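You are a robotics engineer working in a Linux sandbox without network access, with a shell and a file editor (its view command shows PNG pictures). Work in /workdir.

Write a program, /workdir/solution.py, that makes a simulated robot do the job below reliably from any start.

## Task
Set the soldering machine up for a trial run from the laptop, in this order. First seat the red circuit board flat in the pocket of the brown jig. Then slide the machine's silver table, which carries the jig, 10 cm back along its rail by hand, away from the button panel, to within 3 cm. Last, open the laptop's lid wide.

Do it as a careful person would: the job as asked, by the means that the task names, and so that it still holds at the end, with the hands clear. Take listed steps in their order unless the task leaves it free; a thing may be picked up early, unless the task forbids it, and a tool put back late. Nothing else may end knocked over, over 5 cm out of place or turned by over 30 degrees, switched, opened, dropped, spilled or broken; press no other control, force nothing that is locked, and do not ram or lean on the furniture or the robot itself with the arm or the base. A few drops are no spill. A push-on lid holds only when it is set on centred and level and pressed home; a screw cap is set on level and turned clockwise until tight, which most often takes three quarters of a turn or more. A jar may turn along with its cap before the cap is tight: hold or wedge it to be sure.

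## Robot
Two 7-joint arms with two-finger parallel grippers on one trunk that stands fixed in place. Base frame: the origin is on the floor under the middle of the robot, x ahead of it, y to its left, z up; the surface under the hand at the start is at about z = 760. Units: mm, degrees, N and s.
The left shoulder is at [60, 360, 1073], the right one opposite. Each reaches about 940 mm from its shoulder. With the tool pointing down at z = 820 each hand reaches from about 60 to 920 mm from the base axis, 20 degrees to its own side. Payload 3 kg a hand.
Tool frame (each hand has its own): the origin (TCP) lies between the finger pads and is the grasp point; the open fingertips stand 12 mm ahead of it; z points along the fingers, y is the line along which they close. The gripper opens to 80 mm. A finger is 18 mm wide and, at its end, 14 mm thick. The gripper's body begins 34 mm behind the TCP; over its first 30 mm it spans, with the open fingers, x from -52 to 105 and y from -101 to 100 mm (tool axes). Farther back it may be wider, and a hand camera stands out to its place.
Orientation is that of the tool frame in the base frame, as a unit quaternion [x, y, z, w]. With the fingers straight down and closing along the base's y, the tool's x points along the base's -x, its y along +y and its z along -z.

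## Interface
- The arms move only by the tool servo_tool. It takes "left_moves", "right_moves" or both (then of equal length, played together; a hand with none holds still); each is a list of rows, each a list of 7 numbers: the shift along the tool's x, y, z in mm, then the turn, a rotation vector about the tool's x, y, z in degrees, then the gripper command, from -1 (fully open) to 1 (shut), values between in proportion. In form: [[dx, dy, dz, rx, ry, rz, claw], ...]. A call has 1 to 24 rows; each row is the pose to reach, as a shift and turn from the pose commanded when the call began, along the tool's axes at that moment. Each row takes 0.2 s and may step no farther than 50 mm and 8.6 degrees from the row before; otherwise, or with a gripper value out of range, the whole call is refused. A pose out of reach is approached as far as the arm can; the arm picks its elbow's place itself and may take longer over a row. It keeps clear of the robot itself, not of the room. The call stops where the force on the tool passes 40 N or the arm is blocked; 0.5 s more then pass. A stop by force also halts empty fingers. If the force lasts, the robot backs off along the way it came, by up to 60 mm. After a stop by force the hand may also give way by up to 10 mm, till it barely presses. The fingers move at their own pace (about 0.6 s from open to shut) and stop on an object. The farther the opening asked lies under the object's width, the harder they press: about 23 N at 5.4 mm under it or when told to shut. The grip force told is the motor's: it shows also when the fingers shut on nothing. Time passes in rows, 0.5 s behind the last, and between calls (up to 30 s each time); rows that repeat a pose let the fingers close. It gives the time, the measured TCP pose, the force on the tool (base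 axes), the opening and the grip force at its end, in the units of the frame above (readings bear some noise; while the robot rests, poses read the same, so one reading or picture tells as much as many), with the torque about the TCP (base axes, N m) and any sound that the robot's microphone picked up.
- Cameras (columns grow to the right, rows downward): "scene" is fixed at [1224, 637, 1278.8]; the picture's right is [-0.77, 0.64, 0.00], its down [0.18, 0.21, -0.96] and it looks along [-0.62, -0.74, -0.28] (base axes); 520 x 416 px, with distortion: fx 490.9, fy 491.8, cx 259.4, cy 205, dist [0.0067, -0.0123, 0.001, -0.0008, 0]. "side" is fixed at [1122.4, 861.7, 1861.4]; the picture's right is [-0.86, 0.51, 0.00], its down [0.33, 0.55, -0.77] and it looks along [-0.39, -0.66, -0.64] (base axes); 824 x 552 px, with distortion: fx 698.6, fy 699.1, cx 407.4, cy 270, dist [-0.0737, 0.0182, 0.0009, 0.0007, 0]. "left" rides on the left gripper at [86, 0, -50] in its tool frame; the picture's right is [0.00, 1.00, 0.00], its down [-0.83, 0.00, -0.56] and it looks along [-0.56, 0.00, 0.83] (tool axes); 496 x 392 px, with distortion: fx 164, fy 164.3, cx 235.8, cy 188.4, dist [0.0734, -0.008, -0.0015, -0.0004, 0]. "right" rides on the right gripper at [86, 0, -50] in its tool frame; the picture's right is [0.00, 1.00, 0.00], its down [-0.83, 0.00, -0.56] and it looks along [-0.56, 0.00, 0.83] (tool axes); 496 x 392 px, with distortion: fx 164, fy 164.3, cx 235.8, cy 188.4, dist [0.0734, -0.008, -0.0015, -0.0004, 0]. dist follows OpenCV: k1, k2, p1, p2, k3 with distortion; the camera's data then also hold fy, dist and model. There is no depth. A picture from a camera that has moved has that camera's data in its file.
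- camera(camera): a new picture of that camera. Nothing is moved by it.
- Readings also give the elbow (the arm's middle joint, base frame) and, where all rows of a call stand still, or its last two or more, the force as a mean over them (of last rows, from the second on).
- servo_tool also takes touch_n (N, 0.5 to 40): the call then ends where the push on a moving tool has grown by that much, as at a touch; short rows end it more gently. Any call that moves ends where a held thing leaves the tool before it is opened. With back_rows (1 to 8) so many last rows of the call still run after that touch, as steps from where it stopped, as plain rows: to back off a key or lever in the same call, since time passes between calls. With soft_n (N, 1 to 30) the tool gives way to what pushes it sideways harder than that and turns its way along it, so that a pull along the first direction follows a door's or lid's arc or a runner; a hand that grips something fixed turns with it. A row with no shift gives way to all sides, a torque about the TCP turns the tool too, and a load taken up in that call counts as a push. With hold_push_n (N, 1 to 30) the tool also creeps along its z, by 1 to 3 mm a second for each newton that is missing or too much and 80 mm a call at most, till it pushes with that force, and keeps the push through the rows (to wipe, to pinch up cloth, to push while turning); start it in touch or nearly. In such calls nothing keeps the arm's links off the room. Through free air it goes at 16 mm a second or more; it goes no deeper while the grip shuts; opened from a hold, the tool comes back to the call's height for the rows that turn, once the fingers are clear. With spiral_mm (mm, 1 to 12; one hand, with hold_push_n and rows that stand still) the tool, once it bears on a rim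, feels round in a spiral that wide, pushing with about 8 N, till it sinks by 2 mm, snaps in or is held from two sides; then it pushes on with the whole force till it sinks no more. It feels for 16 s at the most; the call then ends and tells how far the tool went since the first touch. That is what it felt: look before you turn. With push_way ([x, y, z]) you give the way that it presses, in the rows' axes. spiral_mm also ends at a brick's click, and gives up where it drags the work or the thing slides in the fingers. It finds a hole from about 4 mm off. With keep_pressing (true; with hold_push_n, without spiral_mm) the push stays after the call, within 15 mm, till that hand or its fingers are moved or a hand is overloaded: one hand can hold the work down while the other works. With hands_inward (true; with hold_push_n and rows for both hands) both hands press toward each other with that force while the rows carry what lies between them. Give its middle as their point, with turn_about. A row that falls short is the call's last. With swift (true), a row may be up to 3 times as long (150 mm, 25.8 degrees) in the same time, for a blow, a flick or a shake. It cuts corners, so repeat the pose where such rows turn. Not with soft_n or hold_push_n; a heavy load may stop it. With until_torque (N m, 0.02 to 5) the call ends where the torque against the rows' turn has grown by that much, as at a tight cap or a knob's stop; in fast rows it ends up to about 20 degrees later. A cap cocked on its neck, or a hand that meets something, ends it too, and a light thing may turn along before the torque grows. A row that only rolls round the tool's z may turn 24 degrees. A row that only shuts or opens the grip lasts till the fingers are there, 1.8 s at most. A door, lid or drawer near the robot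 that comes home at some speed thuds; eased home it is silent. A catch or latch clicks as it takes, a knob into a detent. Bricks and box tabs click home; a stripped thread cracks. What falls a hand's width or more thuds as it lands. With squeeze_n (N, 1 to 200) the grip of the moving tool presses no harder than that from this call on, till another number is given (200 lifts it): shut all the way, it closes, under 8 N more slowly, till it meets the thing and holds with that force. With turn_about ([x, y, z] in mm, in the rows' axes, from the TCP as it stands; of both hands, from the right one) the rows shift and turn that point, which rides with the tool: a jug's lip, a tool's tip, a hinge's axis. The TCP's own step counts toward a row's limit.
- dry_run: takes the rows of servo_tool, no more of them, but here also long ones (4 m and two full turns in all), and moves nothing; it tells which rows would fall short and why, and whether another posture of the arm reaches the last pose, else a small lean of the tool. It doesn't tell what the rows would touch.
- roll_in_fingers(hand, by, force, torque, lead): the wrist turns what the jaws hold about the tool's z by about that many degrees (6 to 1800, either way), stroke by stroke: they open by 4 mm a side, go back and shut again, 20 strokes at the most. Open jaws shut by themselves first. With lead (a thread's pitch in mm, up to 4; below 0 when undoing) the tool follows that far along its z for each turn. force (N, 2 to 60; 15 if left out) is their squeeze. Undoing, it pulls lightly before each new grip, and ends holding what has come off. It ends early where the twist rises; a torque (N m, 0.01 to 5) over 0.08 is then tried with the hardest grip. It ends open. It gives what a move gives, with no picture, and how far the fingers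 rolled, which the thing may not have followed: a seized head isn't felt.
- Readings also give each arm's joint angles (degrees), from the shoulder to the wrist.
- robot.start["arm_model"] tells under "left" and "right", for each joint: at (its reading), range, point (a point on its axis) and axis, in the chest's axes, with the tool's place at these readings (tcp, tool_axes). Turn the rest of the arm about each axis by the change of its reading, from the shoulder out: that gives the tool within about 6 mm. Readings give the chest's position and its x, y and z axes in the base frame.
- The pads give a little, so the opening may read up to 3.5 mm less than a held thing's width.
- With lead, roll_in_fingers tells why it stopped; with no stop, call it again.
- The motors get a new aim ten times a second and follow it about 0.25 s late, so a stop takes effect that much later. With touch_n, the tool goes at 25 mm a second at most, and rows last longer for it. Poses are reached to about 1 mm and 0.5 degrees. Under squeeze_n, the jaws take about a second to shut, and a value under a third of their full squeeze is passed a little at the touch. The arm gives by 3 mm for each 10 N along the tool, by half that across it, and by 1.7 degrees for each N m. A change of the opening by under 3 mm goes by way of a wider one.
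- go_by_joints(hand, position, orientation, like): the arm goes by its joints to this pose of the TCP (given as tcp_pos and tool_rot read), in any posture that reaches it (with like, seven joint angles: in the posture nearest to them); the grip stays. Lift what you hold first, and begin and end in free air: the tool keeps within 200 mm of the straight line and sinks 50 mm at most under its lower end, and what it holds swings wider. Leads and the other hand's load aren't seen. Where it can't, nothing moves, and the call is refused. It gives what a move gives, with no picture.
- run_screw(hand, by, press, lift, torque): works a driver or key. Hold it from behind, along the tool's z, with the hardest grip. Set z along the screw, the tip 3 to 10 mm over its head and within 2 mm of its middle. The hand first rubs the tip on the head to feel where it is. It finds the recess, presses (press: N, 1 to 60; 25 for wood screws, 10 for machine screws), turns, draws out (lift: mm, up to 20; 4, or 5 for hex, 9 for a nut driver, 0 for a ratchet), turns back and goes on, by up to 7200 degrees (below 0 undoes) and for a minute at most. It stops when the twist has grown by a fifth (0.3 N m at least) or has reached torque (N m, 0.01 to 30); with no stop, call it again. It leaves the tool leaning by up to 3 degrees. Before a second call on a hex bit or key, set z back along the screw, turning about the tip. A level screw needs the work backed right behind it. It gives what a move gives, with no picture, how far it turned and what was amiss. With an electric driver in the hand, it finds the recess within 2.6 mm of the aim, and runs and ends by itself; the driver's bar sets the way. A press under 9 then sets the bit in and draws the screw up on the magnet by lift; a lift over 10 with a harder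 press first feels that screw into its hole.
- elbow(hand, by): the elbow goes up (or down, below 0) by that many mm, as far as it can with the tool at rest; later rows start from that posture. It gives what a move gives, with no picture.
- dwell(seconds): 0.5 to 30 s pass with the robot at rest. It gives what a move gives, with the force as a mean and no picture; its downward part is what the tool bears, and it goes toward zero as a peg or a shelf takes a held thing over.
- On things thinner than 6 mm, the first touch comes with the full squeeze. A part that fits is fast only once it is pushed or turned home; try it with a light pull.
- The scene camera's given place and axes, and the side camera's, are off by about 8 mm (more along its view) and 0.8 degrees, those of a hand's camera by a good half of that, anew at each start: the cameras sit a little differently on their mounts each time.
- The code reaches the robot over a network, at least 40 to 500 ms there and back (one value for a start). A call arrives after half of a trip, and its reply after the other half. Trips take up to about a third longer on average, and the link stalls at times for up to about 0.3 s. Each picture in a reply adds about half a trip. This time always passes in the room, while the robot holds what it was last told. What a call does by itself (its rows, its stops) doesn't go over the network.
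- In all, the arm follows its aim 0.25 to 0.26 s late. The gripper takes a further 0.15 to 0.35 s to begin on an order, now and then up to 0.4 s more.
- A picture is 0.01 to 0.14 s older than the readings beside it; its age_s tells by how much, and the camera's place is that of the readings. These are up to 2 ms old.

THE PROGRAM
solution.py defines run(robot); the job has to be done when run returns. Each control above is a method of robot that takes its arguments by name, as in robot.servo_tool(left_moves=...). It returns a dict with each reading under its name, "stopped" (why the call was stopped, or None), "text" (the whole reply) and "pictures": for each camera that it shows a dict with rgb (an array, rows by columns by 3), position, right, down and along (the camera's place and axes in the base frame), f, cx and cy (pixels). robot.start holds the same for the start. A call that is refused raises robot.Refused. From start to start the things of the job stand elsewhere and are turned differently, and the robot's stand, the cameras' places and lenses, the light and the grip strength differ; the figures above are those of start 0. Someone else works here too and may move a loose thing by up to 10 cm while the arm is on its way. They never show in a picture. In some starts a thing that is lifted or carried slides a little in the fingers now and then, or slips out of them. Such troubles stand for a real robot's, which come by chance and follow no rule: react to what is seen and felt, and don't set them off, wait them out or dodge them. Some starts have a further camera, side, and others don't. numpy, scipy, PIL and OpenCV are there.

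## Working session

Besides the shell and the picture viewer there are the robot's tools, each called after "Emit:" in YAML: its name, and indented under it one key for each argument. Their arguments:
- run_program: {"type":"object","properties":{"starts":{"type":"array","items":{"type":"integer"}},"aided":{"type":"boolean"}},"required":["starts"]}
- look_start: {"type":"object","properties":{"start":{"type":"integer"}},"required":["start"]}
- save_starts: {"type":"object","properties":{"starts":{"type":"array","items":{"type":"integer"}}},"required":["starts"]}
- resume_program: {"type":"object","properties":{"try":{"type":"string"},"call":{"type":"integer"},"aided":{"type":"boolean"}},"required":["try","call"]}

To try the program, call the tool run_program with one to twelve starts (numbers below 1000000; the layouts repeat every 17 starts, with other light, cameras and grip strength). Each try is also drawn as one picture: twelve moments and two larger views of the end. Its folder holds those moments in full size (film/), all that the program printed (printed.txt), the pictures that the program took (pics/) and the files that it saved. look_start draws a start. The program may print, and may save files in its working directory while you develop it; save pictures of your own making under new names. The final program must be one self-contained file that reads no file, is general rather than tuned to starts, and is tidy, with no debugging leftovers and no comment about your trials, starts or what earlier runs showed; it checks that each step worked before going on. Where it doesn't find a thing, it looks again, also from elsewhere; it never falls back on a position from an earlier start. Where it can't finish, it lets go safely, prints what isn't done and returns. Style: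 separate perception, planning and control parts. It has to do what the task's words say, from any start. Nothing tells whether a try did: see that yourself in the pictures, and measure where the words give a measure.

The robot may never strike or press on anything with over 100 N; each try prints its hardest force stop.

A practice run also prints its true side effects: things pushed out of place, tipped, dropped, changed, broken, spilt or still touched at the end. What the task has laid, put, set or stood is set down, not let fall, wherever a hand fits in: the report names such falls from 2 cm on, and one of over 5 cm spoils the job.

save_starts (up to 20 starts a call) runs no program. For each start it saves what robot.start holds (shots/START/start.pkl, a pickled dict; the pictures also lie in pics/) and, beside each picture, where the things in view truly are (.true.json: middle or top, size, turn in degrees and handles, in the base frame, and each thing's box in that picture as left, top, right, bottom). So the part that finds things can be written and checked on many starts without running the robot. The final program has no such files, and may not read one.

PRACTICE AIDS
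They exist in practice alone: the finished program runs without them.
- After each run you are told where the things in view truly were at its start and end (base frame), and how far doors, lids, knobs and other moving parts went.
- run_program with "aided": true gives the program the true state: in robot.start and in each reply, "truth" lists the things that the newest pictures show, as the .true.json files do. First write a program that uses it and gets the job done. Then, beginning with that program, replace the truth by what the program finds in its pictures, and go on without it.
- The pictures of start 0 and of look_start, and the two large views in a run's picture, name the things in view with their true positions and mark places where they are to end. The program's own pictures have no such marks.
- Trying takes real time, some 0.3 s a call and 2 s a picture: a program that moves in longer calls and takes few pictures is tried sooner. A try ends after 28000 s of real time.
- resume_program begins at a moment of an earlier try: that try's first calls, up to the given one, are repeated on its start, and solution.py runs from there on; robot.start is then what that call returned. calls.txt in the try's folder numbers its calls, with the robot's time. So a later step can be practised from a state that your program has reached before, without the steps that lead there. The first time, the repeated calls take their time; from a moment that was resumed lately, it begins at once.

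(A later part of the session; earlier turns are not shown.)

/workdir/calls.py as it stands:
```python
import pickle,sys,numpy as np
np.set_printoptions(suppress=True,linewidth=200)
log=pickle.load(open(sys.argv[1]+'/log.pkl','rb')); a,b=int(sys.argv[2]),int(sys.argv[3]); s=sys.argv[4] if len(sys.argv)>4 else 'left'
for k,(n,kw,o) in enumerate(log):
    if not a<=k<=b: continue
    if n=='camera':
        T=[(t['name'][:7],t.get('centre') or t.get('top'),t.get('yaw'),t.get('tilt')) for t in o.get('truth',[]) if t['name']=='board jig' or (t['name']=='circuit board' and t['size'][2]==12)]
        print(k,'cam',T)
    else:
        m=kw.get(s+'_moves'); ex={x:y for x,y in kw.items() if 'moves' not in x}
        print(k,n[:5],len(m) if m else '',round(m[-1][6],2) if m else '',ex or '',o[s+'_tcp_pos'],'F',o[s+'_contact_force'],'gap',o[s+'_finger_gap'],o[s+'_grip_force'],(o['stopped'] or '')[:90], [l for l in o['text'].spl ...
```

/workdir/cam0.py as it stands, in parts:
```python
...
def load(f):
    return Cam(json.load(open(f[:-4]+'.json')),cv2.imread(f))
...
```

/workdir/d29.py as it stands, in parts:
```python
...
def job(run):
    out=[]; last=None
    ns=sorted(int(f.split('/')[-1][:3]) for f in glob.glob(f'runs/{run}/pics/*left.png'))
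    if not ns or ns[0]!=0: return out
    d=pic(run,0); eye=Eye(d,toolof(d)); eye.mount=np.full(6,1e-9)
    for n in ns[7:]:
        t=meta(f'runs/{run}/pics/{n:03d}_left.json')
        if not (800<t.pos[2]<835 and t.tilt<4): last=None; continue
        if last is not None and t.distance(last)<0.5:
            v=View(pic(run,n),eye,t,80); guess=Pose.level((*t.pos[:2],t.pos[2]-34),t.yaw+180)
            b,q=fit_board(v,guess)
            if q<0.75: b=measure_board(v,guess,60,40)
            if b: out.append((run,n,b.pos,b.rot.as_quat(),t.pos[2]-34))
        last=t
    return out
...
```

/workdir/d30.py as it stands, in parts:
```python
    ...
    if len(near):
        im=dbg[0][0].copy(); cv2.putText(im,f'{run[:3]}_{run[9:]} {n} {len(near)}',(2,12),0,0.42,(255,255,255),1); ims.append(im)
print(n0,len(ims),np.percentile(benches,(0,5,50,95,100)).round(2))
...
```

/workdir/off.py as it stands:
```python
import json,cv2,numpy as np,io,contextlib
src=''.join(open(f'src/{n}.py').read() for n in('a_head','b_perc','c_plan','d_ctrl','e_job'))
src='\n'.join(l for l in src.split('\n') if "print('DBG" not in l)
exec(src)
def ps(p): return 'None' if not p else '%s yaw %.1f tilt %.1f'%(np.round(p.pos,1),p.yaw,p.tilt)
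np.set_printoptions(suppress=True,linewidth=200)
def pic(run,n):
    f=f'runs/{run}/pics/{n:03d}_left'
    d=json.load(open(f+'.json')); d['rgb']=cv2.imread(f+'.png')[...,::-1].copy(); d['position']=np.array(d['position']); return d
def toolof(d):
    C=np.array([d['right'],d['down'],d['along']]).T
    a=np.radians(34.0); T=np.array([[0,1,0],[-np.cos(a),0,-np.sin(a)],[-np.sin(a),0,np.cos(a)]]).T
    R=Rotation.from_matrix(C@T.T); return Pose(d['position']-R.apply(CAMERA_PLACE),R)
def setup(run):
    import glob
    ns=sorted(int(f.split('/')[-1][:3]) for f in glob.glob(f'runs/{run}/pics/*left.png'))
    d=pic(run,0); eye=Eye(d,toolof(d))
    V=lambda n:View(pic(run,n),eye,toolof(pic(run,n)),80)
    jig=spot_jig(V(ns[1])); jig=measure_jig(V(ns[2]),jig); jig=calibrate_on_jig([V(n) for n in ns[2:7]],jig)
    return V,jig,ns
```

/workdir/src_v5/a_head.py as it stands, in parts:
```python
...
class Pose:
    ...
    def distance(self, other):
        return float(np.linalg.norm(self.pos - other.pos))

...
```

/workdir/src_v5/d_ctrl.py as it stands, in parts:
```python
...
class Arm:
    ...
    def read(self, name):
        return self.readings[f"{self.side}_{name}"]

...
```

Emit:
run_program:
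  starts: [100,101,102,103,104,105,107,109]
  aided: true

```text
start 100: the program ran to its end; ended at 138 s after 102 calls; force stops 0; side effects: none; picture: runs/048_start100/film.png
truly, at the start (base frame, mm): circuit board middle [240.0, 25.0, 766.0], turned 89.0 degrees; jig pocket top [780.0, 270.0, 960.0], turned -90.0 degrees; sliding table middle [853.0, 250.0, 929.0], slid to -0.0 (shut 0.0, open 380.0); laptop lid middle [802.0, -265.0, 791.0], turned to -0.0 degrees (shut 0.0, open 135.0); board jig middle [780.0, 270.0, 956.0], turned -90.0 degrees; blue in button middle [694.0, 237.0, 844.0], slid to -0.0 (shut 0.0, open 3.0); green cycle button middle [694.0, 212.0, 844.0], slid to -0.0 (shut 0.0, open 3.0); white out button middle [694.0, 237.0, 812.0], slid to -0.0 (shut 0.0, open 3.0); yellow reset button middle [694.0, 211.0, 812.0], slid to -0.0 (shut 0.0, open 3.0); circuit board middle [435.0, 242.0, 769.0], turned -91.0 degrees; pen middle [550.0, 370.0, 765.0], turned -8.0 degrees; soldering station switch middle [689.0, 613.0, 964.0], turned to -12.0 degrees (shut -12.0, open 12.0)
truly, at the end (base frame, mm): circuit board middle [780.0, 270.0, 966.0], turned 91.0 degrees; jig pocket top [780.0, 270.0, 960.0], turned -90.0 degrees; sliding table middle [853.0, 250.0, 929.0], slid to 0.0 (shut 0.0, open 380.0); laptop lid middle [802.0, -265.0, 791.0], turned to -0.0 degrees (shut 0.0, open 135.0); board jig middle [780.0, 270.0, 956.0], turned -90.0 degrees; blue in button middle [694.0, 237.0, 844.0], slid to -0.0 (shut 0.0, open 3.0); green cycle button middle [694.0, 212.0, 844.0], slid to -0.0 (shut 0.0, open 3.0); white out button middle [694.0, 237.0, 812.0], slid to -0.0 (shut 0.0, open 3.0); yellow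 reset button middle [694.0, 211.0, 812.0], slid to -0.0 (shut 0.0, open 3.0); circuit board middle [435.0, 242.0, 769.0], turned -91.0 degrees; pen middle [550.0, 370.0, 765.0], turned -8.0 degrees; soldering station switch middle [689.0, 613.0, 964.0], turned to -12.0 degrees (shut -12.0, open 12.0); blue board tray middle [435.0, 150.0, 766.0], turned -90.0 degrees; tester lid middle [361.0, -460.0, 843.0], turned to -0.0 degrees (shut 0.0, open 105.0); circuit board middle [440.0, 518.0, 769.0], turned -90.0 degrees
truly, parts that move: sliding table slides from 0 (shut) to 380 (open) mm: -0 at the start, -0 to -0 on the way, 0 at the end; laptop lid turns from 0 (shut) to 135 (open) degrees: -0 at the start, -0 to -0 on the way, -0 at the end; blue in button slides from 0 (shut) to 3 (open) mm: -0 at the start, -0 to -0 on the way, -0 at the end; green cycle button slides from 0 (shut) to 3 (open) mm: -0 at the start, -0 to -0 on the way, -0 at the end; white out button slides from 0 (shut) to 3 (open) mm: -0 at the start, -0 to -0 on the way, -0 at the end; yellow reset button slides from 0 (shut) to 3 (open) mm: -0 at the start, -0 to -0 on the way, -0 at the end; soldering station switch turns from -12 (shut) to 12 (open) degrees: -12 at the start, -12 to -12 on the way, -12 at the end; tester lid turns from 0 (shut) to 105 (open) degrees: -0 at the start, -0 to -0 on the way, -0 at the end

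start 101: the program ran to its end; ended at 129 s after 82 calls; force stops 0; side effects: none; picture: runs/048_start101/film.png
truly, at the start (base frame, mm): circuit board middle [293.0, -72.0, 766.0], turned -137.0 degrees; jig pocket top [780.0, 220.0, 960.0], turned -90.0 degrees; sliding table middle [853.0, 200.0, 929.0], slid to -0.0 (shut 0.0, open 380.0); laptop lid middle [802.0, -315.0, 791.0], turned to -0.0 degrees (shut 0.0, open 135.0); board jig middle [780.0, 220.0, 956.0], turned -90.0 degrees; green cycle button middle [694.0, 162.0, 844.0], slid to -0.0 (shut 0.0, open 3.0); blue in button middle [694.0, 187.0, 844.0], slid to -0.0 (shut 0.0, open 3.0); circuit board middle [535.0, 143.0, 769.0], turned -91.0 degrees; yellow reset button middle [694.0, 161.0, 812.0], slid to -0.0 (shut 0.0, open 3.0); white out button middle [694.0, 187.0, 812.0], slid to -0.0 (shut 0.0, open 3.0); rubber stamp middle [515.0, -350.0, 794.0], turned -85.0 degrees; blue board tray middle [535.0, 51.0, 766.0], turned -90.0 degrees; red emergency stop middle [681.0, -52.0, 822.0], slid to 0.0 (shut 0.0, open 6.0); job card middle [530.0, -210.0, 761.0], turned -93.0 degrees; pen middle [550.0, 320.0, 765.0], turned -8.0 degrees
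truly, at the end (base frame, mm): circuit board middle [780.0, 220.0, 966.0], turned -90.0 degrees; jig pocket top [780.0, 220.0, 960.0], turned -90.0 degrees; sliding table middle [853.0, 200.0, 929.0], slid to 0.0 (shut 0.0, open 380.0); laptop lid middle [802.0, -315.0, 791.0], turned to -0.0 degrees (shut 0.0, open 135.0); board jig middle [780.0, 220.0, 956.0], turned -90.0 degrees; blue in button middle [694.0, 187.0, 844.0], slid to -0.0 (shut 0.0, open 3.0); green cycle button middle [694.0, 162.0, 844.0], slid to -0.0 (shut 0.0, open 3.0); white out button middle [694.0, 187.0, 812.0], slid to -0.0 (shut 0.0, open 3.0); yellow reset button middle [694.0, 161.0, 812.0], slid to -0.0 (shut 0.0, open 3.0); circuit board middle [535.0, 140.0, 769.0], turned -93.0 degrees; pen middle [550.0, 320.0, 765.0], turned -8.0 degrees; soldering station switch middle [689.0, 563.0, 964.0], turned to -12.0 degrees (shut -12.0, open 12.0); circuit board middle [540.0, 419.0, 769.0], turned -90.0 degrees; tester lid middle [361.0, -510.0, 843.0], turned to -0.0 degrees (shut 0.0, open 105.0); blue board tray middle [535.0, 51.0, 766.0], turned -90.0 degrees
truly, parts that move: sliding table slides from 0 (shut) to 380 (open) mm: -0 at the start, -0 to -0 on the way, 0 at the end; laptop lid turns from 0 (shut) to 135 (open) degrees: -0 at the start, -0 to -0 on the way, -0 at the end; green cycle button slides from 0 (shut) to 3 (open) mm: -0 at the start, -0 to -0 on the way, -0 at the end; blue in button slides from 0 (shut) to 3 (open) mm: -0 at the start, -0 to -0 on the way, -0 at the end; yellow reset button slides from 0 (shut) to 3 (open) mm: -0 at the start, -0 to -0 on the way, -0 at the end; white out button slides from 0 (shut) to 3 (open) mm: -0 at the start,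 -0 to -0 on the way, -0 at the end; red emergency stop slides from 0 (shut) to 6 (open) mm: 0 at the start, 0 to 0 on the way, 0 at the end; tester lid turns from 0 (shut) to 105 (open) degrees: -0 at the start, -0 to -0 on the way, -0 at the end

start 102: the program ran to its end; ended at 142 s after 102 calls; force stops 0; side effects: none; picture: runs/048_start102/film.png
truly, at the start (base frame, mm): circuit board middle [265.0, 26.0, 766.0], turned 71.0 degrees; jig pocket top [780.0, 270.0, 960.0], turned -90.0 degrees; sliding table middle [854.0, 250.0, 929.0], slid to -0.0 (shut 0.0, open 380.0); laptop lid middle [802.0, -265.0, 791.0], turned to -0.0 degrees (shut 0.0, open 135.0); board jig middle [780.0, 270.0, 956.0], turned -90.0 degrees; green cycle button middle [695.0, 212.0, 844.0], slid to -0.0 (shut 0.0, open 3.0); blue in button middle [695.0, 237.0, 844.0], slid to -0.0 (shut 0.0, open 3.0); rubber stamp middle [515.0, -300.0, 794.0], turned -85.0 degrees; job card middle [530.0, -160.0, 761.0], turned -93.0 degrees; red emergency stop middle [681.0, -2.0, 822.0], slid to 0.0 (shut 0.0, open 6.0); yellow reset button middle [695.0, 211.0, 812.0], slid to -0.0 (shut 0.0, open 3.0); white out button middle [695.0, 237.0, 812.0], slid to -0.0 (shut 0.0, open 3.0); circuit board middle [535.0, 214.0, 769.0], turned -91.0 degrees; table power switch middle [695.0, 27.0, 816.0], turned to 12.0 degrees (shut -12.0, open 12.0)
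truly, at the end (base frame, mm): circuit board middle [780.0, 270.0, 966.0], turned 90.0 degrees; jig pocket top [780.0, 271.0, 960.0], turned -90.0 degrees; sliding table middle [854.0, 250.0, 929.0], slid to 0.0 (shut 0.0, open 380.0); laptop lid middle [802.0, -265.0, 791.0], turned to -0.0 degrees (shut 0.0, open 135.0); board jig middle [780.0, 271.0, 956.0], turned -90.0 degrees; blue in button middle [695.0, 237.0, 844.0], slid to -0.0 (shut 0.0, open 3.0); green cycle button middle [695.0, 212.0, 844.0], slid to -0.0 (shut 0.0, open 3.0); white out button middle [695.0, 237.0, 812.0], slid to -0.0 (shut 0.0, open 3.0); circuit board middle [535.0, 214.0, 769.0], turned -91.0 degrees; yellow reset button middle [695.0, 211.0, 812.0], slid to -0.0 (shut 0.0, open 3.0); pen middle [550.0, 370.0, 765.0], turned -8.0 degrees; soldering station switch middle [689.0, 613.0, 964.0], turned to -12.0 degrees (shut -12.0, open 12.0); blue board tray middle [535.0, 122.0, 766.0], turned -90.0 degrees; tester lid middle [360.0, -460.0, 843.0], turned to -0.0 degrees (shut 0.0, open 105.0); circuit board middle [540.0, 490.0, 769.0], turned -90.0 degrees
truly, parts that move: sliding table slides from 0 (shut) to 380 (open) mm: -0 at the start, -0 to -0 on the way, 0 at the end; laptop lid turns from 0 (shut) to 135 (open) degrees: -0 at the start, -0 to -0 on the way, -0 at the end; green cycle button slides from 0 (shut) to 3 (open) mm: -0 at the start, -0 to -0 on the way, -0 at the end; blue in button slides from 0 (shut) to 3 (open) mm: -0 at the start, -0 to -0 on the way, -0 at the end; red emergency stop slides from 0 (shut) to 6 (open) mm: 0 at the start, 0 to 0 on the way, 0 at the end; yellow reset button slides from 0 (shut) to 3 (open) mm: -0 at the start, -0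 to -0 on the way, -0 at the end; white out button slides from 0 (shut) to 3 (open) mm: -0 at the start, -0 to -0 on the way, -0 at the end; table power switch turns from -12 (shut) to 12 (open) degrees: 12 at the start, 12 to 12 on the way, 12 at the end

start 103: the program ran to its end; ended at 154 s after 103 calls; force stops 1, the hardest at 40 N; side effects: none; picture: runs/048_start103/film.png
truly, at the start (base frame, mm): circuit board middle [371.0, 11.0, 766.0], turned -168.0 degrees; jig pocket top [780.0, 170.0, 960.0], turned -90.0 degrees; sliding table middle [853.0, 150.0, 929.0], slid to -0.0 (shut 0.0, open 380.0); laptop lid middle [802.0, -365.0, 791.0], turned to -0.0 degrees (shut 0.0, open 135.0); board jig middle [780.0, 170.0, 956.0], turned -90.0 degrees; blue in button middle [695.0, 137.0, 844.0], slid to -0.0 (shut 0.0, open 3.0); green cycle button middle [695.0, 112.0, 844.0], slid to -0.0 (shut 0.0, open 3.0); circuit board middle [484.0, 142.0, 769.0], turned -91.0 degrees; table power switch middle [695.0, -73.0, 816.0], turned to 12.0 degrees (shut -12.0, open 12.0); red emergency stop middle [681.0, -102.0, 822.0], slid to 0.0 (shut 0.0, open 6.0); pen middle [550.0, 270.0, 765.0], turned -8.0 degrees; blue board tray middle [484.0, 50.0, 766.0], turned -90.0 degrees; soldering station switch middle [689.0, 513.0, 964.0], turned to -12.0 degrees (shut -12.0, open 12.0)
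truly, at the end (base frame, mm): circuit board middle [781.0, 170.0, 966.0], turned -90.0 degrees; jig pocket top [780.0, 170.0, 960.0], turned -90.0 degrees; sliding table middle [853.0, 150.0, 929.0], slid to 0.0 (shut 0.0, open 380.0); laptop lid middle [802.0, -365.0, 791.0], turned to -0.0 degrees (shut 0.0, open 135.0); board jig middle [780.0, 170.0, 956.0], turned -90.0 degrees; blue in button middle [695.0, 137.0, 844.0], slid to -0.0 (shut 0.0, open 3.0); green cycle button middle [695.0, 112.0, 844.0], slid to -0.0 (shut 0.0, open 3.0); circuit board middle [484.0, 142.0, 769.0], turned -91.0 degrees; white out button middle [695.0, 137.0, 812.0], slid to -0.0 (shut 0.0, open 3.0); yellow reset button middle [695.0, 111.0, 812.0], slid to -0.0 (shut 0.0, open 3.0); pen middle [550.0, 270.0, 765.0], turned -8.0 degrees; blue board tray middle [484.0, 50.0, 766.0], turned -90.0 degrees; soldering station switch middle [689.0, 513.0, 964.0], turned to -12.0 degrees (shut -12.0, open 12.0); tester lid middle [360.0, -560.0, 843.0], turned to -0.0 degrees (shut 0.0, open 105.0); circuit board middle [489.0, 418.0, 769.0], turned -90.0 degrees
truly, parts that move: sliding table slides from 0 (shut) to 380 (open) mm: -0 at the start, -0 to -0 on the way, 0 at the end; laptop lid turns from 0 (shut) to 135 (open) degrees: -0 at the start, -0 to -0 on the way, -0 at the end; blue in button slides from 0 (shut) to 3 (open) mm: -0 at the start, -0 to -0 on the way, -0 at the end; green cycle button slides from 0 (shut) to 3 (open) mm: -0 at the start, -0 to -0 on the way, -0 at the end; table power switch turns from -12 (shut) to 12 (open) degrees: 12 at the start, 12 to 12 on the way, 12 at the end; red emergency stop slides from 0 (shut) to 6 (open) mm: 0 at the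 start, 0 to 0 on the way, 0 at the end; soldering station switch turns from -12 (shut) to 12 (open) degrees: -12 at the start, -12 to -12 on the way, -12 at the end; tester lid turns from 0 (shut) to 105 (open) degrees: -0 at the start, -0 to -0 on the way, -0 at the end

start 104: the program ran to its end; ended at 147 s after 99 calls; force stops 0; side effects: none; picture: runs/048_start104/film.png
truly, at the start (base frame, mm): circuit board middle [294.0, 24.0, 766.0], turned 165.0 degrees; jig pocket top [780.0, 170.0, 960.0], turned -90.0 degrees; sliding table middle [853.0, 150.0, 929.0], slid to -0.0 (shut 0.0, open 380.0); laptop lid middle [802.0, -365.0, 791.0], turned to -0.0 degrees (shut 0.0, open 135.0); board jig middle [780.0, 170.0, 956.0], turned -90.0 degrees; blue in button middle [694.0, 137.0, 844.0], slid to -0.0 (shut 0.0, open 3.0); green cycle button middle [694.0, 112.0, 844.0], slid to -0.0 (shut 0.0, open 3.0); white out button middle [694.0, 137.0, 812.0], slid to -0.0 (shut 0.0, open 3.0); yellow reset button middle [694.0, 111.0, 812.0], slid to -0.0 (shut 0.0, open 3.0)
truly, at the end (base frame, mm): circuit board middle [780.0, 168.0, 966.0], turned -90.0 degrees; jig pocket top [780.0, 169.0, 960.0], turned -90.0 degrees; sliding table middle [853.0, 150.0, 929.0], slid to 0.0 (shut 0.0, open 380.0); laptop lid middle [802.0, -365.0, 791.0], turned to -0.0 degrees (shut 0.0, open 135.0); board jig middle [780.0, 169.0, 956.0], turned -90.0 degrees; blue in button middle [694.0, 137.0, 844.0], slid to -0.0 (shut 0.0, open 3.0); green cycle button middle [694.0, 112.0, 844.0], slid to -0.0 (shut 0.0, open 3.0); white out button middle [694.0, 137.0, 812.0], slid to -0.0 (shut 0.0, open 3.0); yellow reset button middle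 [694.0, 111.0, 812.0], slid to -0.0 (shut 0.0, open 3.0); circuit board middle [535.0, 86.0, 769.0], turned -95.0 degrees; pen middle [550.0, 270.0, 765.0], turned -8.0 degrees; soldering station switch middle [689.0, 513.0, 964.0], turned to -12.0 degrees (shut -12.0, open 12.0); circuit board middle [540.0, 369.0, 769.0], turned -90.0 degrees; blue board tray middle [535.0, 0.0, 766.0], turned -90.0 degrees; tester lid middle [361.0, -560.0, 843.0], turned to -0.0 degrees (shut 0.0, open 105.0)
truly, parts that move: sliding table slides from 0 (shut) to 380 (open) mm: -0 at the start, -0 to -0 on the way, 0 at the end; laptop lid turns from 0 (shut) to 135 (open) degrees: -0 at the start, -0 to -0 on the way, -0 at the end; blue in button slides from 0 (shut) to 3 (open) mm: -0 at the start, -0 to -0 on the way, -0 at the end; green cycle button slides from 0 (shut) to 3 (open) mm: -0 at the start, -0 to -0 on the way, -0 at the end; white out button slides from 0 (shut) to 3 (open) mm: -0 at the start, -0 to -0 on the way, -0 at the end; yellow reset button slides from 0 (shut) to 3 (open) mm: -0 at the start, -0 to -0 on the way, -0 at the end; tester lid turns from 0 (shut) to 105 (open) degrees: -0 at the start, -0 to -0 on the way, -0 at the end; soldering station switch turns from -12 (shut) to 12 (open) degrees: -12 at the start, -12 to -12 on the way, -12 at the end

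start 105: the program ran to its end; ended at 122 s after 86 calls; force stops 0; side effects: none; picture: runs/048_start105/film.png
truly, at the start (base frame, mm): circuit board middle [385.0, 29.0, 766.0], turned -140.0 degrees; jig pocket top [780.0, 320.0, 960.0], turned -90.0 degrees; sliding table middle [854.0, 300.0, 929.0], slid to -0.0 (shut 0.0, open 380.0); laptop lid middle [802.0, -215.0, 791.0], turned to -0.0 degrees (shut 0.0, open 135.0); board jig middle [780.0, 320.0, 956.0], turned -90.0 degrees; green cycle button middle [695.0, 262.0, 844.0], slid to -0.0 (shut 0.0, open 3.0); blue in button middle [695.0, 287.0, 844.0], slid to -0.0 (shut 0.0, open 3.0); yellow reset button middle [695.0, 261.0, 812.0], slid to -0.0 (shut 0.0, open 3.0); white out button middle [695.0, 287.0, 812.0], slid to -0.0 (shut 0.0, open 3.0); blue board tray middle [535.0, 249.0, 766.0], turned -90.0 degrees; circuit board middle [535.0, 341.0, 769.0], turned -91.0 degrees; table power switch middle [695.0, 77.0, 816.0], turned to 12.0 degrees (shut -12.0, open 12.0); red emergency stop middle [681.0, 48.0, 822.0], slid to 0.0 (shut 0.0, open 6.0); rubber stamp middle [515.0, -250.0, 794.0], turned -85.0 degrees; pen middle [550.0, 420.0, 765.0], turned -8.0 degrees
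truly, at the end (base frame, mm): circuit board middle [780.0, 320.0, 966.0], turned -90.0 degrees; jig pocket top [780.0, 320.0, 960.0], turned -90.0 degrees; sliding table middle [854.0, 300.0, 929.0], slid to 0.0 (shut 0.0, open 380.0); laptop lid middle [802.0, -215.0, 791.0], turned to -0.0 degrees (shut 0.0, open 135.0); board jig middle [780.0, 320.0, 956.0], turned -90.0 degrees; blue in button middle [695.0, 287.0, 844.0], slid to -0.0 (shut 0.0, open 3.0); green cycle button middle [695.0, 262.0, 844.0], slid to -0.0 (shut 0.0, open 3.0); circuit board middle [537.0, 353.0, 769.0], turned -91.0 degrees; white out button middle [695.0, 287.0, 812.0], slid to -0.0 (shut 0.0, open 3.0); yellow reset button middle [695.0, 261.0, 812.0], slid to -0.0 (shut 0.0, open 3.0); pen middle [550.0, 420.0, 765.0], turned -8.0 degrees; blue board tray middle [535.0, 253.0, 766.0], turned -90.0 degrees; soldering station switch middle [689.0, 663.0, 964.0], turned to -12.0 degrees (shut -12.0, open 12.0); tester lid middle [360.0, -410.0, 843.0], turned to -0.0 degrees (shut 0.0, open 105.0)
truly, parts that move: sliding table slides from 0 (shut) to 380 (open) mm: -0 at the start, -0 to -0 on the way, 0 at the end; laptop lid turns from 0 (shut) to 135 (open) degrees: -0 at the start, -0 to -0 on the way, -0 at the end; green cycle button slides from 0 (shut) to 3 (open) mm: -0 at the start, -0 to -0 on the way, -0 at the end; blue in button slides from 0 (shut) to 3 (open) mm: -0 at the start, -0 to -0 on the way, -0 at the end; yellow reset button slides from 0 (shut) to 3 (open) mm: -0 at the start, -0 to -0 on the way, -0 at the end; white out button slides from 0 (shut) to 3 (open) mm: -0 at the start, -0 to -0 on the way, -0 at the end; table power switch turns from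 -12 (shut) to 12 (open) degrees: 12 at the start, 12 to 12 on the way, 12 at the end; red emergency stop slides from 0 (shut) to 6 (open) mm: 0 at the start, 0 to 0 on the way, 0 at the end

start 107: the program ran to its end; ended at 255 s after 158 calls; force stops 0; side effects: none; picture: runs/048_start107/film.png
truly, at the start (base frame, mm): circuit board middle [291.0, -223.0, 766.0], turned -162.0 degrees; jig pocket top [780.0, 170.0, 960.0], turned -90.0 degrees; sliding table middle [853.0, 150.0, 929.0], slid to -0.0 (shut 0.0, open 380.0); laptop lid middle [802.0, -365.0, 791.0], turned to -0.0 degrees (shut 0.0, open 135.0); board jig middle [780.0, 170.0, 956.0], turned -90.0 degrees; rubber stamp middle [515.0, -400.0, 794.0], turned -85.0 degrees; blue in button middle [695.0, 137.0, 844.0], slid to -0.0 (shut 0.0, open 3.0); green cycle button middle [695.0, 112.0, 844.0], slid to -0.0 (shut 0.0, open 3.0); tester lid middle [360.0, -560.0, 843.0], turned to -0.0 degrees (shut 0.0, open 105.0); job card middle [530.0, -260.0, 761.0], turned -93.0 degrees
truly, at the end (base frame, mm): circuit board middle [780.0, 169.0, 966.0], turned -90.0 degrees; jig pocket top [780.0, 169.0, 960.0], turned -90.0 degrees; sliding table middle [853.0, 150.0, 929.0], slid to 0.0 (shut 0.0, open 380.0); laptop lid middle [802.0, -365.0, 791.0], turned to -0.0 degrees (shut 0.0, open 135.0); board jig middle [780.0, 169.0, 956.0], turned -90.0 degrees; blue in button middle [695.0, 137.0, 844.0], slid to -0.0 (shut 0.0, open 3.0); green cycle button middle [695.0, 112.0, 844.0], slid to -0.0 (shut 0.0, open 3.0); white out button middle [695.0, 137.0, 812.0], slid to -0.0 (shut 0.0, open 3.0); yellow reset button middle [695.0, 111.0, 812.0],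 slid to -0.0 (shut 0.0, open 3.0); pen middle [550.0, 270.0, 765.0], turned -8.0 degrees; circuit board middle [535.0, 77.0, 769.0], turned -91.0 degrees; soldering station switch middle [689.0, 513.0, 964.0], turned to -12.0 degrees (shut -12.0, open 12.0); circuit board middle [540.0, 353.0, 769.0], turned -90.0 degrees; tester lid middle [360.0, -560.0, 843.0], turned to -0.0 degrees (shut 0.0, open 105.0); blue board tray middle [535.0, -15.0, 766.0], turned -90.0 degrees
truly, parts that move: sliding table slides from 0 (shut) to 380 (open) mm: -0 at the start, -0 to -0 on the way, 0 at the end; laptop lid turns from 0 (shut) to 135 (open) degrees: -0 at the start, -0 to -0 on the way, -0 at the end; blue in button slides from 0 (shut) to 3 (open) mm: -0 at the start, -0 to -0 on the way, -0 at the end; green cycle button slides from 0 (shut) to 3 (open) mm: -0 at the start, -0 to -0 on the way, -0 at the end; tester lid turns from 0 (shut) to 105 (open) degrees: -0 at the start, -0 to -0 on the way, -0 at the end; soldering station switch turns from -12 (shut) to 12 (open) degrees: -12 at the start, -12 to -12 on the way, -12 at the end; white out button slides from 0 (shut) to 3 (open) mm: -0 at the start, -0 to -0 on the way, -0 at the end; yellow reset button slides from 0 (shut) to 3 (open) mm: -0 at the start, -0 to -0 on the way, -0 at the end

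start 109: the program ran to its end; ended at 130 s after 85 calls; force stops 1, the hardest at 40 N; side effects: none; picture: runs/048_start109/film.png
truly, at the start (base frame, mm): circuit board middle [273.0, 86.0, 766.0], turned -102.0 degrees; jig pocket top [780.0, 170.0, 960.0], turned -90.0 degrees; sliding table middle [853.0, 150.0, 929.0], slid to -0.0 (shut 0.0, open 380.0); laptop lid middle [802.0, -365.0, 791.0], turned to -0.0 degrees (shut 0.0, open 135.0); board jig middle [780.0, 170.0, 956.0], turned -90.0 degrees; blue in button middle [694.0, 137.0, 844.0], slid to -0.0 (shut 0.0, open 3.0); green cycle button middle [694.0, 112.0, 844.0], slid to -0.0 (shut 0.0, open 3.0); yellow reset button middle [694.0, 111.0, 812.0], slid to -0.0 (shut 0.0, open 3.0); circuit board middle [424.0, 142.0, 769.0], turned -91.0 degrees; pen middle [550.0, 270.0, 765.0], turned -8.0 degrees; table power switch middle [695.0, -73.0, 816.0], turned to 12.0 degrees (shut -12.0, open 12.0); red emergency stop middle [681.0, -102.0, 822.0], slid to 0.0 (shut 0.0, open 6.0); blue board tray middle [424.0, 50.0, 766.0], turned -90.0 degrees
truly, at the end (base frame, mm): circuit board middle [780.0, 171.0, 966.0], turned -90.0 degrees; jig pocket top [780.0, 170.0, 960.0], turned -90.0 degrees; sliding table middle [853.0, 150.0, 929.0], slid to 0.0 (shut 0.0, open 380.0); laptop lid middle [802.0, -365.0, 791.0], turned to -0.0 degrees (shut 0.0, open 135.0); board jig middle [780.0, 170.0, 956.0], turned -90.0 degrees; blue in button middle [694.0, 137.0, 844.0], slid to -0.0 (shut 0.0, open 3.0); green cycle button middle [694.0, 112.0, 844.0], slid to -0.0 (shut 0.0, open 3.0); white out button middle [694.0, 137.0, 812.0], slid to -0.0 (shut 0.0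, open 3.0); yellow reset button middle [694.0, 111.0, 812.0], slid to -0.0 (shut 0.0, open 3.0); circuit board middle [424.0, 142.0, 769.0], turned -91.0 degrees; pen middle [550.0, 270.0, 765.0], turned -8.0 degrees; soldering station switch middle [689.0, 513.0, 964.0], turned to -12.0 degrees (shut -12.0, open 12.0); blue board tray middle [424.0, 50.0, 766.0], turned -90.0 degrees; tester lid middle [361.0, -560.0, 843.0], turned to -0.0 degrees (shut 0.0, open 105.0)
truly, parts that move: sliding table slides from 0 (shut) to 380 (open) mm: -0 at the start, -0 to -0 on the way, 0 at the end; laptop lid turns from 0 (shut) to 135 (open) degrees: -0 at the start, -0 to -0 on the way, -0 at the end; blue in button slides from 0 (shut) to 3 (open) mm: -0 at the start, -0 to -0 on the way, -0 at the end; green cycle button slides from 0 (shut) to 3 (open) mm: -0 at the start, -0 to -0 on the way, -0 at the end; yellow reset button slides from 0 (shut) to 3 (open) mm: -0 at the start, -0 to -0 on the way, -0 at the end; table power switch turns from -12 (shut) to 12 (open) degrees: 12 at the start, 12 to 12 on the way, 12 at the end; red emergency stop slides from 0 (shut) to 6 (open) mm: 0 at the start, 0 to 0 on the way, 0 at the end; tester lid turns from 0 (shut) to 105 (open) degrees: -0 at the start, -0 to -0 on the way, -0 at the end
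```

```bash
cd /workdir && for s in 100 101 102 103 104 105 107 109; do echo == $s; grep "staged\|clutter\|--- end\|lost0" runs/048_start$s/log.txt | cut -c1-200; done; python3 - <<'E'
import pickle
for s in (103,109):
    log=pickle.load(open(f'/workdir/runs/048_start{s}/log.pkl','rb'))
    for k,(n,kw,o) in enumerate(log):
        if n!='camera' and o.get('stopped') and 'touch' not in o['stopped'][:60]: print(s,k,o['stopped'][:200])
E
```

```text
== 100
DBG ---- staged 57 7 -7 [('board', [440.0, 518.0, 769.0], -90.0, 0), ('blue ', [435.0, 150.0, 766.0], -90.0, 0), ('pen', [550.0, 370.0, 765.0], -8.0, 0)]
DBG ---- end [('board', [440.0, 518.0, 769.0], -90.0, 0), ('blue ', [435.0, 150.0, 766.0], -90.0, 0), ('pen', [550.0, 370.0, 765.0], -8.0, 0)]
== 101
DBG ---- staged 22 9 18 [('board', [540.0, 419.0, 769.0], -90.0, 0), ('blue ', [535.0, 51.0, 766.0], -90.0, 0), ('pen', [550.0, 320.0, 765.0], -8.0, 0)]
DBG ---- end [('board', [540.0, 419.0, 769.0], -90.0, 0), ('blue ', [535.0, 51.0, 766.0], -90.0, 0), ('pen', [550.0, 320.0, 765.0], -8.0, 0)]
== 102
DBG lost0
DBG ---- staged 42 8 6 [('board', [540.0, 490.0, 769.0], -90.0, 0), ('blue ', [535.0, 122.0, 766.0], -90.0, 0), ('pen', [550.0, 370.0, 765.0], -8.0, 0)]
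DBG ---- end [('board', [540.0, 490.0, 769.0], -90.0, 0), ('blue ', [535.0, 122.0, 766.0], -90.0, 0), ('pen', [550.0, 370.0, 765.0], -8.0, 0)]
== 103
DBG ---- staged 20 10 -20 [('board', [489.0, 418.0, 769.0], -90.0, 0), ('blue ', [484.0, 50.0, 766.0], -90.0, 0), ('pen', [550.0, 270.0, 765.0], -8.0, 0)]
DBG ---- end [('board', [489.0, 418.0, 769.0], -90.0, 0), ('blue ', [484.0, 50.0, 766.0], -90.0, 0), ('pen', [550.0, 270.0, 765.0], -8.0, 0)]
== 104
DBG ---- staged 22 9 18 [('board', [540.0, 369.0, 769.0], -90.0, 0), ('blue ', [535.0, 0.0, 766.0], -90.0, 0), ('pen', [550.0, 270.0, 765.0], -8.0, 0)]
DBG ---- end [('board', [540.0, 369.0, 769.0], -90.0, 0), ('blue ', [535.0, 0.0, 766.0], -90.0, 0), ('pen', [550.0, 270.0, 765.0], -8.0, 0)]
== 105
DBG ---- staged 27 6 18 [('board', [537.0, 353.0, 769.0], -91.0, 0), ('blue ', [535.0, 253.0, 766.0], -90.0, 0), ('pen', [550.0, 420.0, 765.0], -8.0, 0)]
DBG ---- end [('board', [537.0, 353.0, 769.0], -91.0, 0), ('blue ', [535.0, 253.0, 766.0], -90.0, 0), ('pen', [550.0, 420.0, 765.0], -8.0, 0)]
== 107
DBG lost0
DBG ---- staged 9 6 1 [('board', [540.0, 353.0, 769.0], -90.0, 0), ('blue ', [535.0, -15.0, 766.0], -90.0, 0), ('pen', [550.0, 270.0, 765.0], -8.0, 0)]
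DBG clutter (0, 0, 0.0) 402
DBG clutter (20, 0, 0.0) 177
DBG clutter (0, 2.5, 0.0) 402
DBG clutter (0, -2.5, 0.0) 402
DBG clutter (-20, 0, 0.0) 509
DBG clutter (32, 0, 0.0) 80
DBG clutter (-32, 0, 0.0) 501
DBG clutter (0, 0, 0.0) 46
DBG clutter (0, 0, 0.0) 220
DBG clutter (20, 0, 0.0) 95
DBG clutter (0, 2.5, 0.0) 220
DBG clutter (0, -2.5, 0.0) 220
DBG clutter (-20, 0, 0.0) 292
DBG clutter (32, 0, 0.0) 38
DBG clutter (-32, 0, 0.0) 323
DBG ---- end [('board', [540.0, 353.0, 769.0], -90.0, 0), ('blue ', [535.0, -15.0, 766.0], -90.0, 0), ('pen', [550.0, 270.0, 765.0], -8.0, 0)]
== 109
DBG ---- staged 28 12 9 [('board', [429.0, 418.0, 769.0], -90.0, 0), ('blue ', [424.0, 50.0, 766.0], -90.0, 0), ('pen', [550.0, 270.0, 765.0], -8.0, 0)]
DBG ---- end [('board', [429.0, 418.0, 769.0], -90.0, 0), ('blue ', [424.0, 50.0, 766.0], -90.0, 0), ('pen', [550.0, 270.0, 765.0], -8.0, 0)]
103 32 stopped in row 2 (left hand): the force on the tool changed by as much as was asked; the commanded pose now lies on the row's line, as far along as the tool got
103 41 stopped in row 9 (left hand): the force on the tool changed by as much as was asked; the commanded pose now lies on the row's line, as far along as the tool got
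103 90 stopped in row 8 (left hand): the force on the tool changed by as much as was asked; the commanded pose now lies on the row's line, as far along as the tool got
103 91 stopped in row 19 (left hand): the force on the tool passed its limit at 40 N (the readings are from after the stop); the commanded pose is now the measured one
109 32 stopped in row 7 (left hand): the force on the tool changed by as much as was asked; the commanded pose now lies on the row's line, as far along as the tool got
109 41 stopped in row 9 (left hand): the force on the tool changed by as much as was asked; the commanded pose now lies on the row's line, as far along as the tool got
109 42 stopped in row 14 (left hand): the force on the tool passed its limit at 40 N (the readings are from after the stop); the commanded pose is now the measured one
```

```bash
cd /workdir && python3 calls.py runs/048_start109 30 62 | cut -c1-230; echo; python3 calls.py runs/048_start103 76 100 | cut -c1-250
```

```text
30 cam [('circuit', [273.0, 86.0, 796.0], -102.0, 0), ('circuit', [424.0, 142.0, 769.0], -91.0, 0), ('circuit', [429.0, 418.0, 769.0], -90.0, 0)]
31 servo 12 1.0  [566.3, 183.0, 791.2] F [-0.1, 0.3, 0.6] gap 70.9 34.9  
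32 servo 14 1.0 {'touch_n': 2.5} [564.5, 181.2, 777.8] F [-0.9, 0.9, -0.7] gap 70.9 34.8 stopped in row 7 (left hand): the force on the tool changed by as much as was asked; the c 
33 servo 1 -1.0  [563.8, 181.9, 777.8] F [-0.3, 0.6, 0.3] gap 79.9 0.1  
34 servo 12 -1.0 {'touch_n': 8.0} [564.2, 180.6, 826.7] F [-0.8, -0.3, 0.4] gap 79.9 0.0  
35 servo 3 -1.0  [566.6, 181.8, 891.8] F [0.1, 0.3, -0.3] gap 79.9 0.1  
36 cam [('circuit', [566.0, 181.0, 766.0], -89.0, 0), ('circuit', [424.0, 142.0, 769.0], -91.0, 0), ('board j', [780.0, 170.0, 956.0], -90.0, 0), ('circuit', [429.0, 418.0, 769.0], -90.0, 0)]
37 servo 3 -1.0  [564.6, 182.7, 809.5] F [-0.1, -1.1, 0.9] gap 79.9 0.0  
38 cam [('circuit', [566.0, 181.0, 766.0], -89.0, 0), ('circuit', [424.0, 142.0, 769.0], -91.0, 0), ('board j', [780.0, 170.0, 956.0], -90.0, 0), ('circuit', [429.0, 418.0, 769.0], -90.0, 0), ('circuit', [429.0, 510.0, 769.0], -92
39 servo 1 -0.2  [564.6, 182.8, 809.6] F [-0.3, -0.3, 0.2] gap 48.0 0.1  
40 servo 2 -0.2  [564.1, 181.6, 803.0] F [0.4, -0.1, 0.0] gap 48.0 0.1  
41 servo 10 -0.2 {'touch_n': 2.5} [563.7, 180.0, 784.9] F [0.6, 1.1, 0.0] gap 48.0 0.1 stopped in row 9 (left hand): the force on the tool changed by as much as was asked; the c 
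42 servo 24 -0.2 {'hold_push_n': 6.0, 'push_way': [0.008005791849411917, -0.001975948625335742, 0.9999660008839772]} [567.3, 189.1, 784.2] F [-0.2, -0.3, 0.5] gap 48.0 0.2 stopped in row 14 (left hand): the force on the tool passe
43 servo 2 -0.2  [568.0, 188.5, 802.7] F [0.4, -0.2, -0.4] gap 48.0 0.0  
44 servo 1 -1.0  [568.0, 188.4, 802.7] F [0.3, -1.3, -0.4] gap 80.1 0.0  
45 servo 8 -1.0  [566.6, 186.4, 1056.6] F [-0.2, -0.5, -0.4] gap 80.1 0.1  
46 servo 3 -1.0  [521.5, 189.7, 1102.1] F [0.0, 0.3, 0.5] gap 80.1 0.0  
47 cam [('circuit', [568.0, 185.0, 766.0], -89.0, 0), ('board j', [780.0, 170.0, 956.0], -90.0, 0), ('circuit', [424.0, 142.0, 769.0], -91.0, 0), ('circuit', [429.0, 418.0, 769.0], -90.0, 0)]
48 servo 3 -1.0  [571.5, 207.5, 1061.4] F [0.4, 0.3, 0.0] gap 80.1 0.2  
49 cam [('circuit', [568.0, 185.0, 766.0], -89.0, 0), ('board j', [780.0, 170.0, 956.0], -90.0, 0), ('circuit', [424.0, 142.0, 769.0], -91.0, 0), ('circuit', [429.0, 418.0, 769.0], -90.0, 0)]
50 servo 5 -1.0  [560.5, 186.7, 901.9] F [0.5, 1.1, -1.2] gap 80.1 0.1  
51 servo 2 -1.0  [566.9, 185.1, 899.4] F [-0.5, 0.0, -1.0] gap 80.1 0.0  
52 cam [('circuit', [568.0, 185.0, 766.0], -89.0, 0), ('circuit', [424.0, 142.0, 769.0], -91.0, 0), ('board j', [780.0, 170.0, 956.0], -90.0, 0), ('circuit', [429.0, 418.0, 769.0], -90.0, 0)]
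53 servo 4 -1.0  [567.0, 183.9, 808.9] F [-0.1, 0.2, 1.1] gap 80.1 0.1  
54 cam [('circuit', [568.0, 185.0, 766.0], -89.0, 0), ('circuit', [424.0, 142.0, 769.0], -91.0, 0), ('board j', [780.0, 170.0, 956.0], -90.0, 0), ('circuit', [429.0, 418.0, 769.0], -90.0, 0), ('circuit', [429.0, 510.0, 769.0], -92
55 cam [('circuit', [568.0, 185.0, 766.0], -89.0, 0), ('circuit', [424.0, 142.0, 769.0], -91.0, 0), ('board j', [780.0, 170.0, 956.0], -90.0, 0), ('circuit', [429.0, 418.0, 769.0], -90.0, 0), ('circuit', [429.0, 510.0, 769.0], -92
56 servo 5 -1.0 {'touch_n': 2.5} [567.5, 186.3, 788.0] F [0.7, -0.7, 0.3] gap 80.1 0.1  
57 servo 2 -1.0 {'touch_n': 2.5} [566.2, 184.7, 788.8] F [-0.4, -0.4, 0.1] gap 80.1 0.0  
58 servo 5 -1.0 {'touch_n': 2.5} [567.0, 185.5, 776.1] F [-0.1, 0.1, 0.2] gap 80.1 0.1  
59 cam [('circuit', [568.0, 185.0, 766.0], -89.0, 0), ('circuit', [424.0, 142.0, 769.0], -91.0, 0), ('circuit', [429.0, 418.0, 769.0], -90.0, 0), ('board j', [780.0, 170.0, 956.0], -90.0, 0), ('circuit', [429.0, 510.0, 769.0], -92
60 servo 1 1.0  [566.6, 185.8, 776.1] F [-0.2, 0.6, 0.2] gap 70.8 34.7  
61 servo 4 1.0  [566.2, 184.9, 805.0] F [-0.2, 0.2, -0.5] gap 70.8 35.0  
62 cam [('circuit', [567.0, 185.0, 795.0], -89.0, 0), ('circuit', [424.0, 142.0, 769.0], -91.0, 0), ('board j', [780.0, 170.0, 956.0], -90.0, 0), ('circuit', [429.0, 418.0, 769.0], -90.0, 0), ('circuit', [429.0, 510.0, 769.0], -92

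76 servo 2 1.0 {'touch_n': 4.0} [759.9, 169.8, 986.3] F [0.0, -0.2, 0.5] gap 71.1 41.6  
77 cam [('circuit', [782.0, 170.0, 976.0], -90.0, 1), ('board j', [780.0, 170.0, 956.0], -90.0, 0), ('circuit', [484.0, 142.0, 769.0], -91.0, 0)]
78 servo 2 1.0 {'touch_n': 4.0} [759.9, 169.8, 986.2] F [0.2, 0.6, 1.0] gap 71.1 42.0  
79 cam [('circuit', [782.0, 170.0, 976.0], -89.0, 0), ('board j', [780.0, 170.0, 956.0], -90.0, 0), ('circuit', [484.0, 142.0, 769.0], -91.0, 0)]
80 servo 2 1.0 {'touch_n': 4.0} [759.3, 169.2, 986.6] F [-0.3, -0.6, 1.1] gap 71.1 41.9  
81 cam [('circuit', [781.0, 170.0, 977.0], -90.0, 1), ('board j', [780.0, 170.0, 956.0], -90.0, 0), ('circuit', [484.0, 142.0, 769.0], -91.0, 0)]
82 servo 1 -0.89  [759.2, 169.1, 986.6] F [0.3, 0.1, -0.4] gap 76.1 0.0  
83 servo 3 -0.89  [758.7, 169.1, 1001.0] F [-0.4, -0.1, 0.1] gap 76.1 0.0  
84 servo 1 -1.0  [758.7, 169.1, 1001.1] F [1.3, -0.2, 0.5] gap 80.0 0.0  
85 servo 2 -1.0  [758.9, 169.5, 1006.1] F [-0.4, 0.3, -0.1] gap 80.0 0.1  
86 servo 3 -1.0  [791.9, 170.0, 1021.2] F [-0.4, -0.1, 0.4] gap 80.0 0.1  
87 cam [('circuit', [782.0, 170.0, 968.0], -90.0, 2), ('board j', [780.0, 170.0, 956.0], -90.0, 0)]
88 servo 1 0.38  [791.8, 170.0, 1021.4] F [0.7, -0.3, 0.7] gap 25.1 0.1  
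89 servo 2 0.38  [780.4, 168.8, 1003.6] F [-0.1, -0.4, 0.2] gap 25.1 0.0  
90 servo 9 0.38 {'touch_n': 2.5} [780.6, 169.2, 986.1] F [0.3, -0.5, 1.1] gap 25.1 0.0 stopped in row 8 (left hand): the force on the tool changed by as much as was asked; the c 
91 servo 22 0.38 {'hold_push_n': 6.0, 'push_way': [0.03597973091175908, 0.0021432691452214795, 0.999350221574443]} [779.8, 170.3, 984.6] F [0.0, 0.9, 0.6] gap 25.1 0.0 stopped in row 19 (left hand): the force on the tool passed its limit at 40 N (the
92 servo 2 0.38  [779.5, 169.3, 1003.2] F [0.3, 0.0, -0.2] gap 25.1 0.1  
93 servo 1 -1.0  [779.5, 169.4, 1003.2] F [0.0, -0.9, -0.1] gap 79.9 0.1  
94 servo 2 -1.0  [779.5, 169.5, 1006.8] F [-0.4, 0.3, -0.2] gap 79.9 0.1  
95 servo 2 -1.0  [789.4, 169.5, 1021.2] F [0.5, -0.1, -0.1] gap 79.9 0.2  
96 cam [('circuit', [781.0, 170.0, 966.0], -90.0, 0), ('board j', [780.0, 170.0, 956.0], -90.0, 0)]
97 servo 2 -1.0  [789.7, 171.8, 1062.4] F [-0.8, -0.1, 0.3] gap 79.9 0.0  
98 servo 8 -1.0  [520.9, 187.0, 1097.3] F [-0.6, -0.4, 0.0] gap 79.9 0.1  
99 cam [('circuit', [781.0, 170.0, 966.0], -90.0, 0), ('board j', [780.0, 170.0, 956.0], -90.0, 0), ('circuit', [484.0, 142.0, 769.0], -91.0, 0), ('circuit', [489.0, 418.0, 769.0], -90.0, 0)]
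100 servo 1 -1.0  [521.0, 186.9, 1097.2] F [0.2, 0.1, -0.6] gap 79.9 0.1  
```

```bash
cd /workdir && cat > d32.py <<'E'
import sys,glob
exec(open('off.py').read())
ims=[]
for run in sorted(glob.glob(f'runs/{sys.argv[1]}_*')):
    run=run[5:]; ns=sorted(int(f.split('/')[-1][:3]) for f in glob.glob(f'runs/{run}/pics/*left.png'))
    last=None
    for n in ns[7:]:
        d=json.load(open(f'runs/{run}/pics/{n:03d}_left.json')); d['position']=np.array(d['position']); t=toolof(d)
        if not (800<t.pos[2]<835 and t.tilt<4 and t.pos[0]>500): last=None; continue
        if last is not None and t.distance(last)<0.5:
            im=cv2.imread(f'runs/{run}/pics/{n:03d}_left.png')[40:340,70:410]; im=cv2.resize(im,(238,210),interpolation=cv2.INTER_AREA)
            cv2.putText(im,f'{run[9:]} {n}',(4,16),0,0.55,(0,255,255),1); ims.append(im)
        last=t
while len(ims)%6: ims.append(ims[0]*0)
cv2.imwrite('v/a.png',np.vstack([np.hstack(ims[i:i+6]) for i in range(0,len(ims),6)]))
E
python3 d32.py 048
```

```text
(no output)
```

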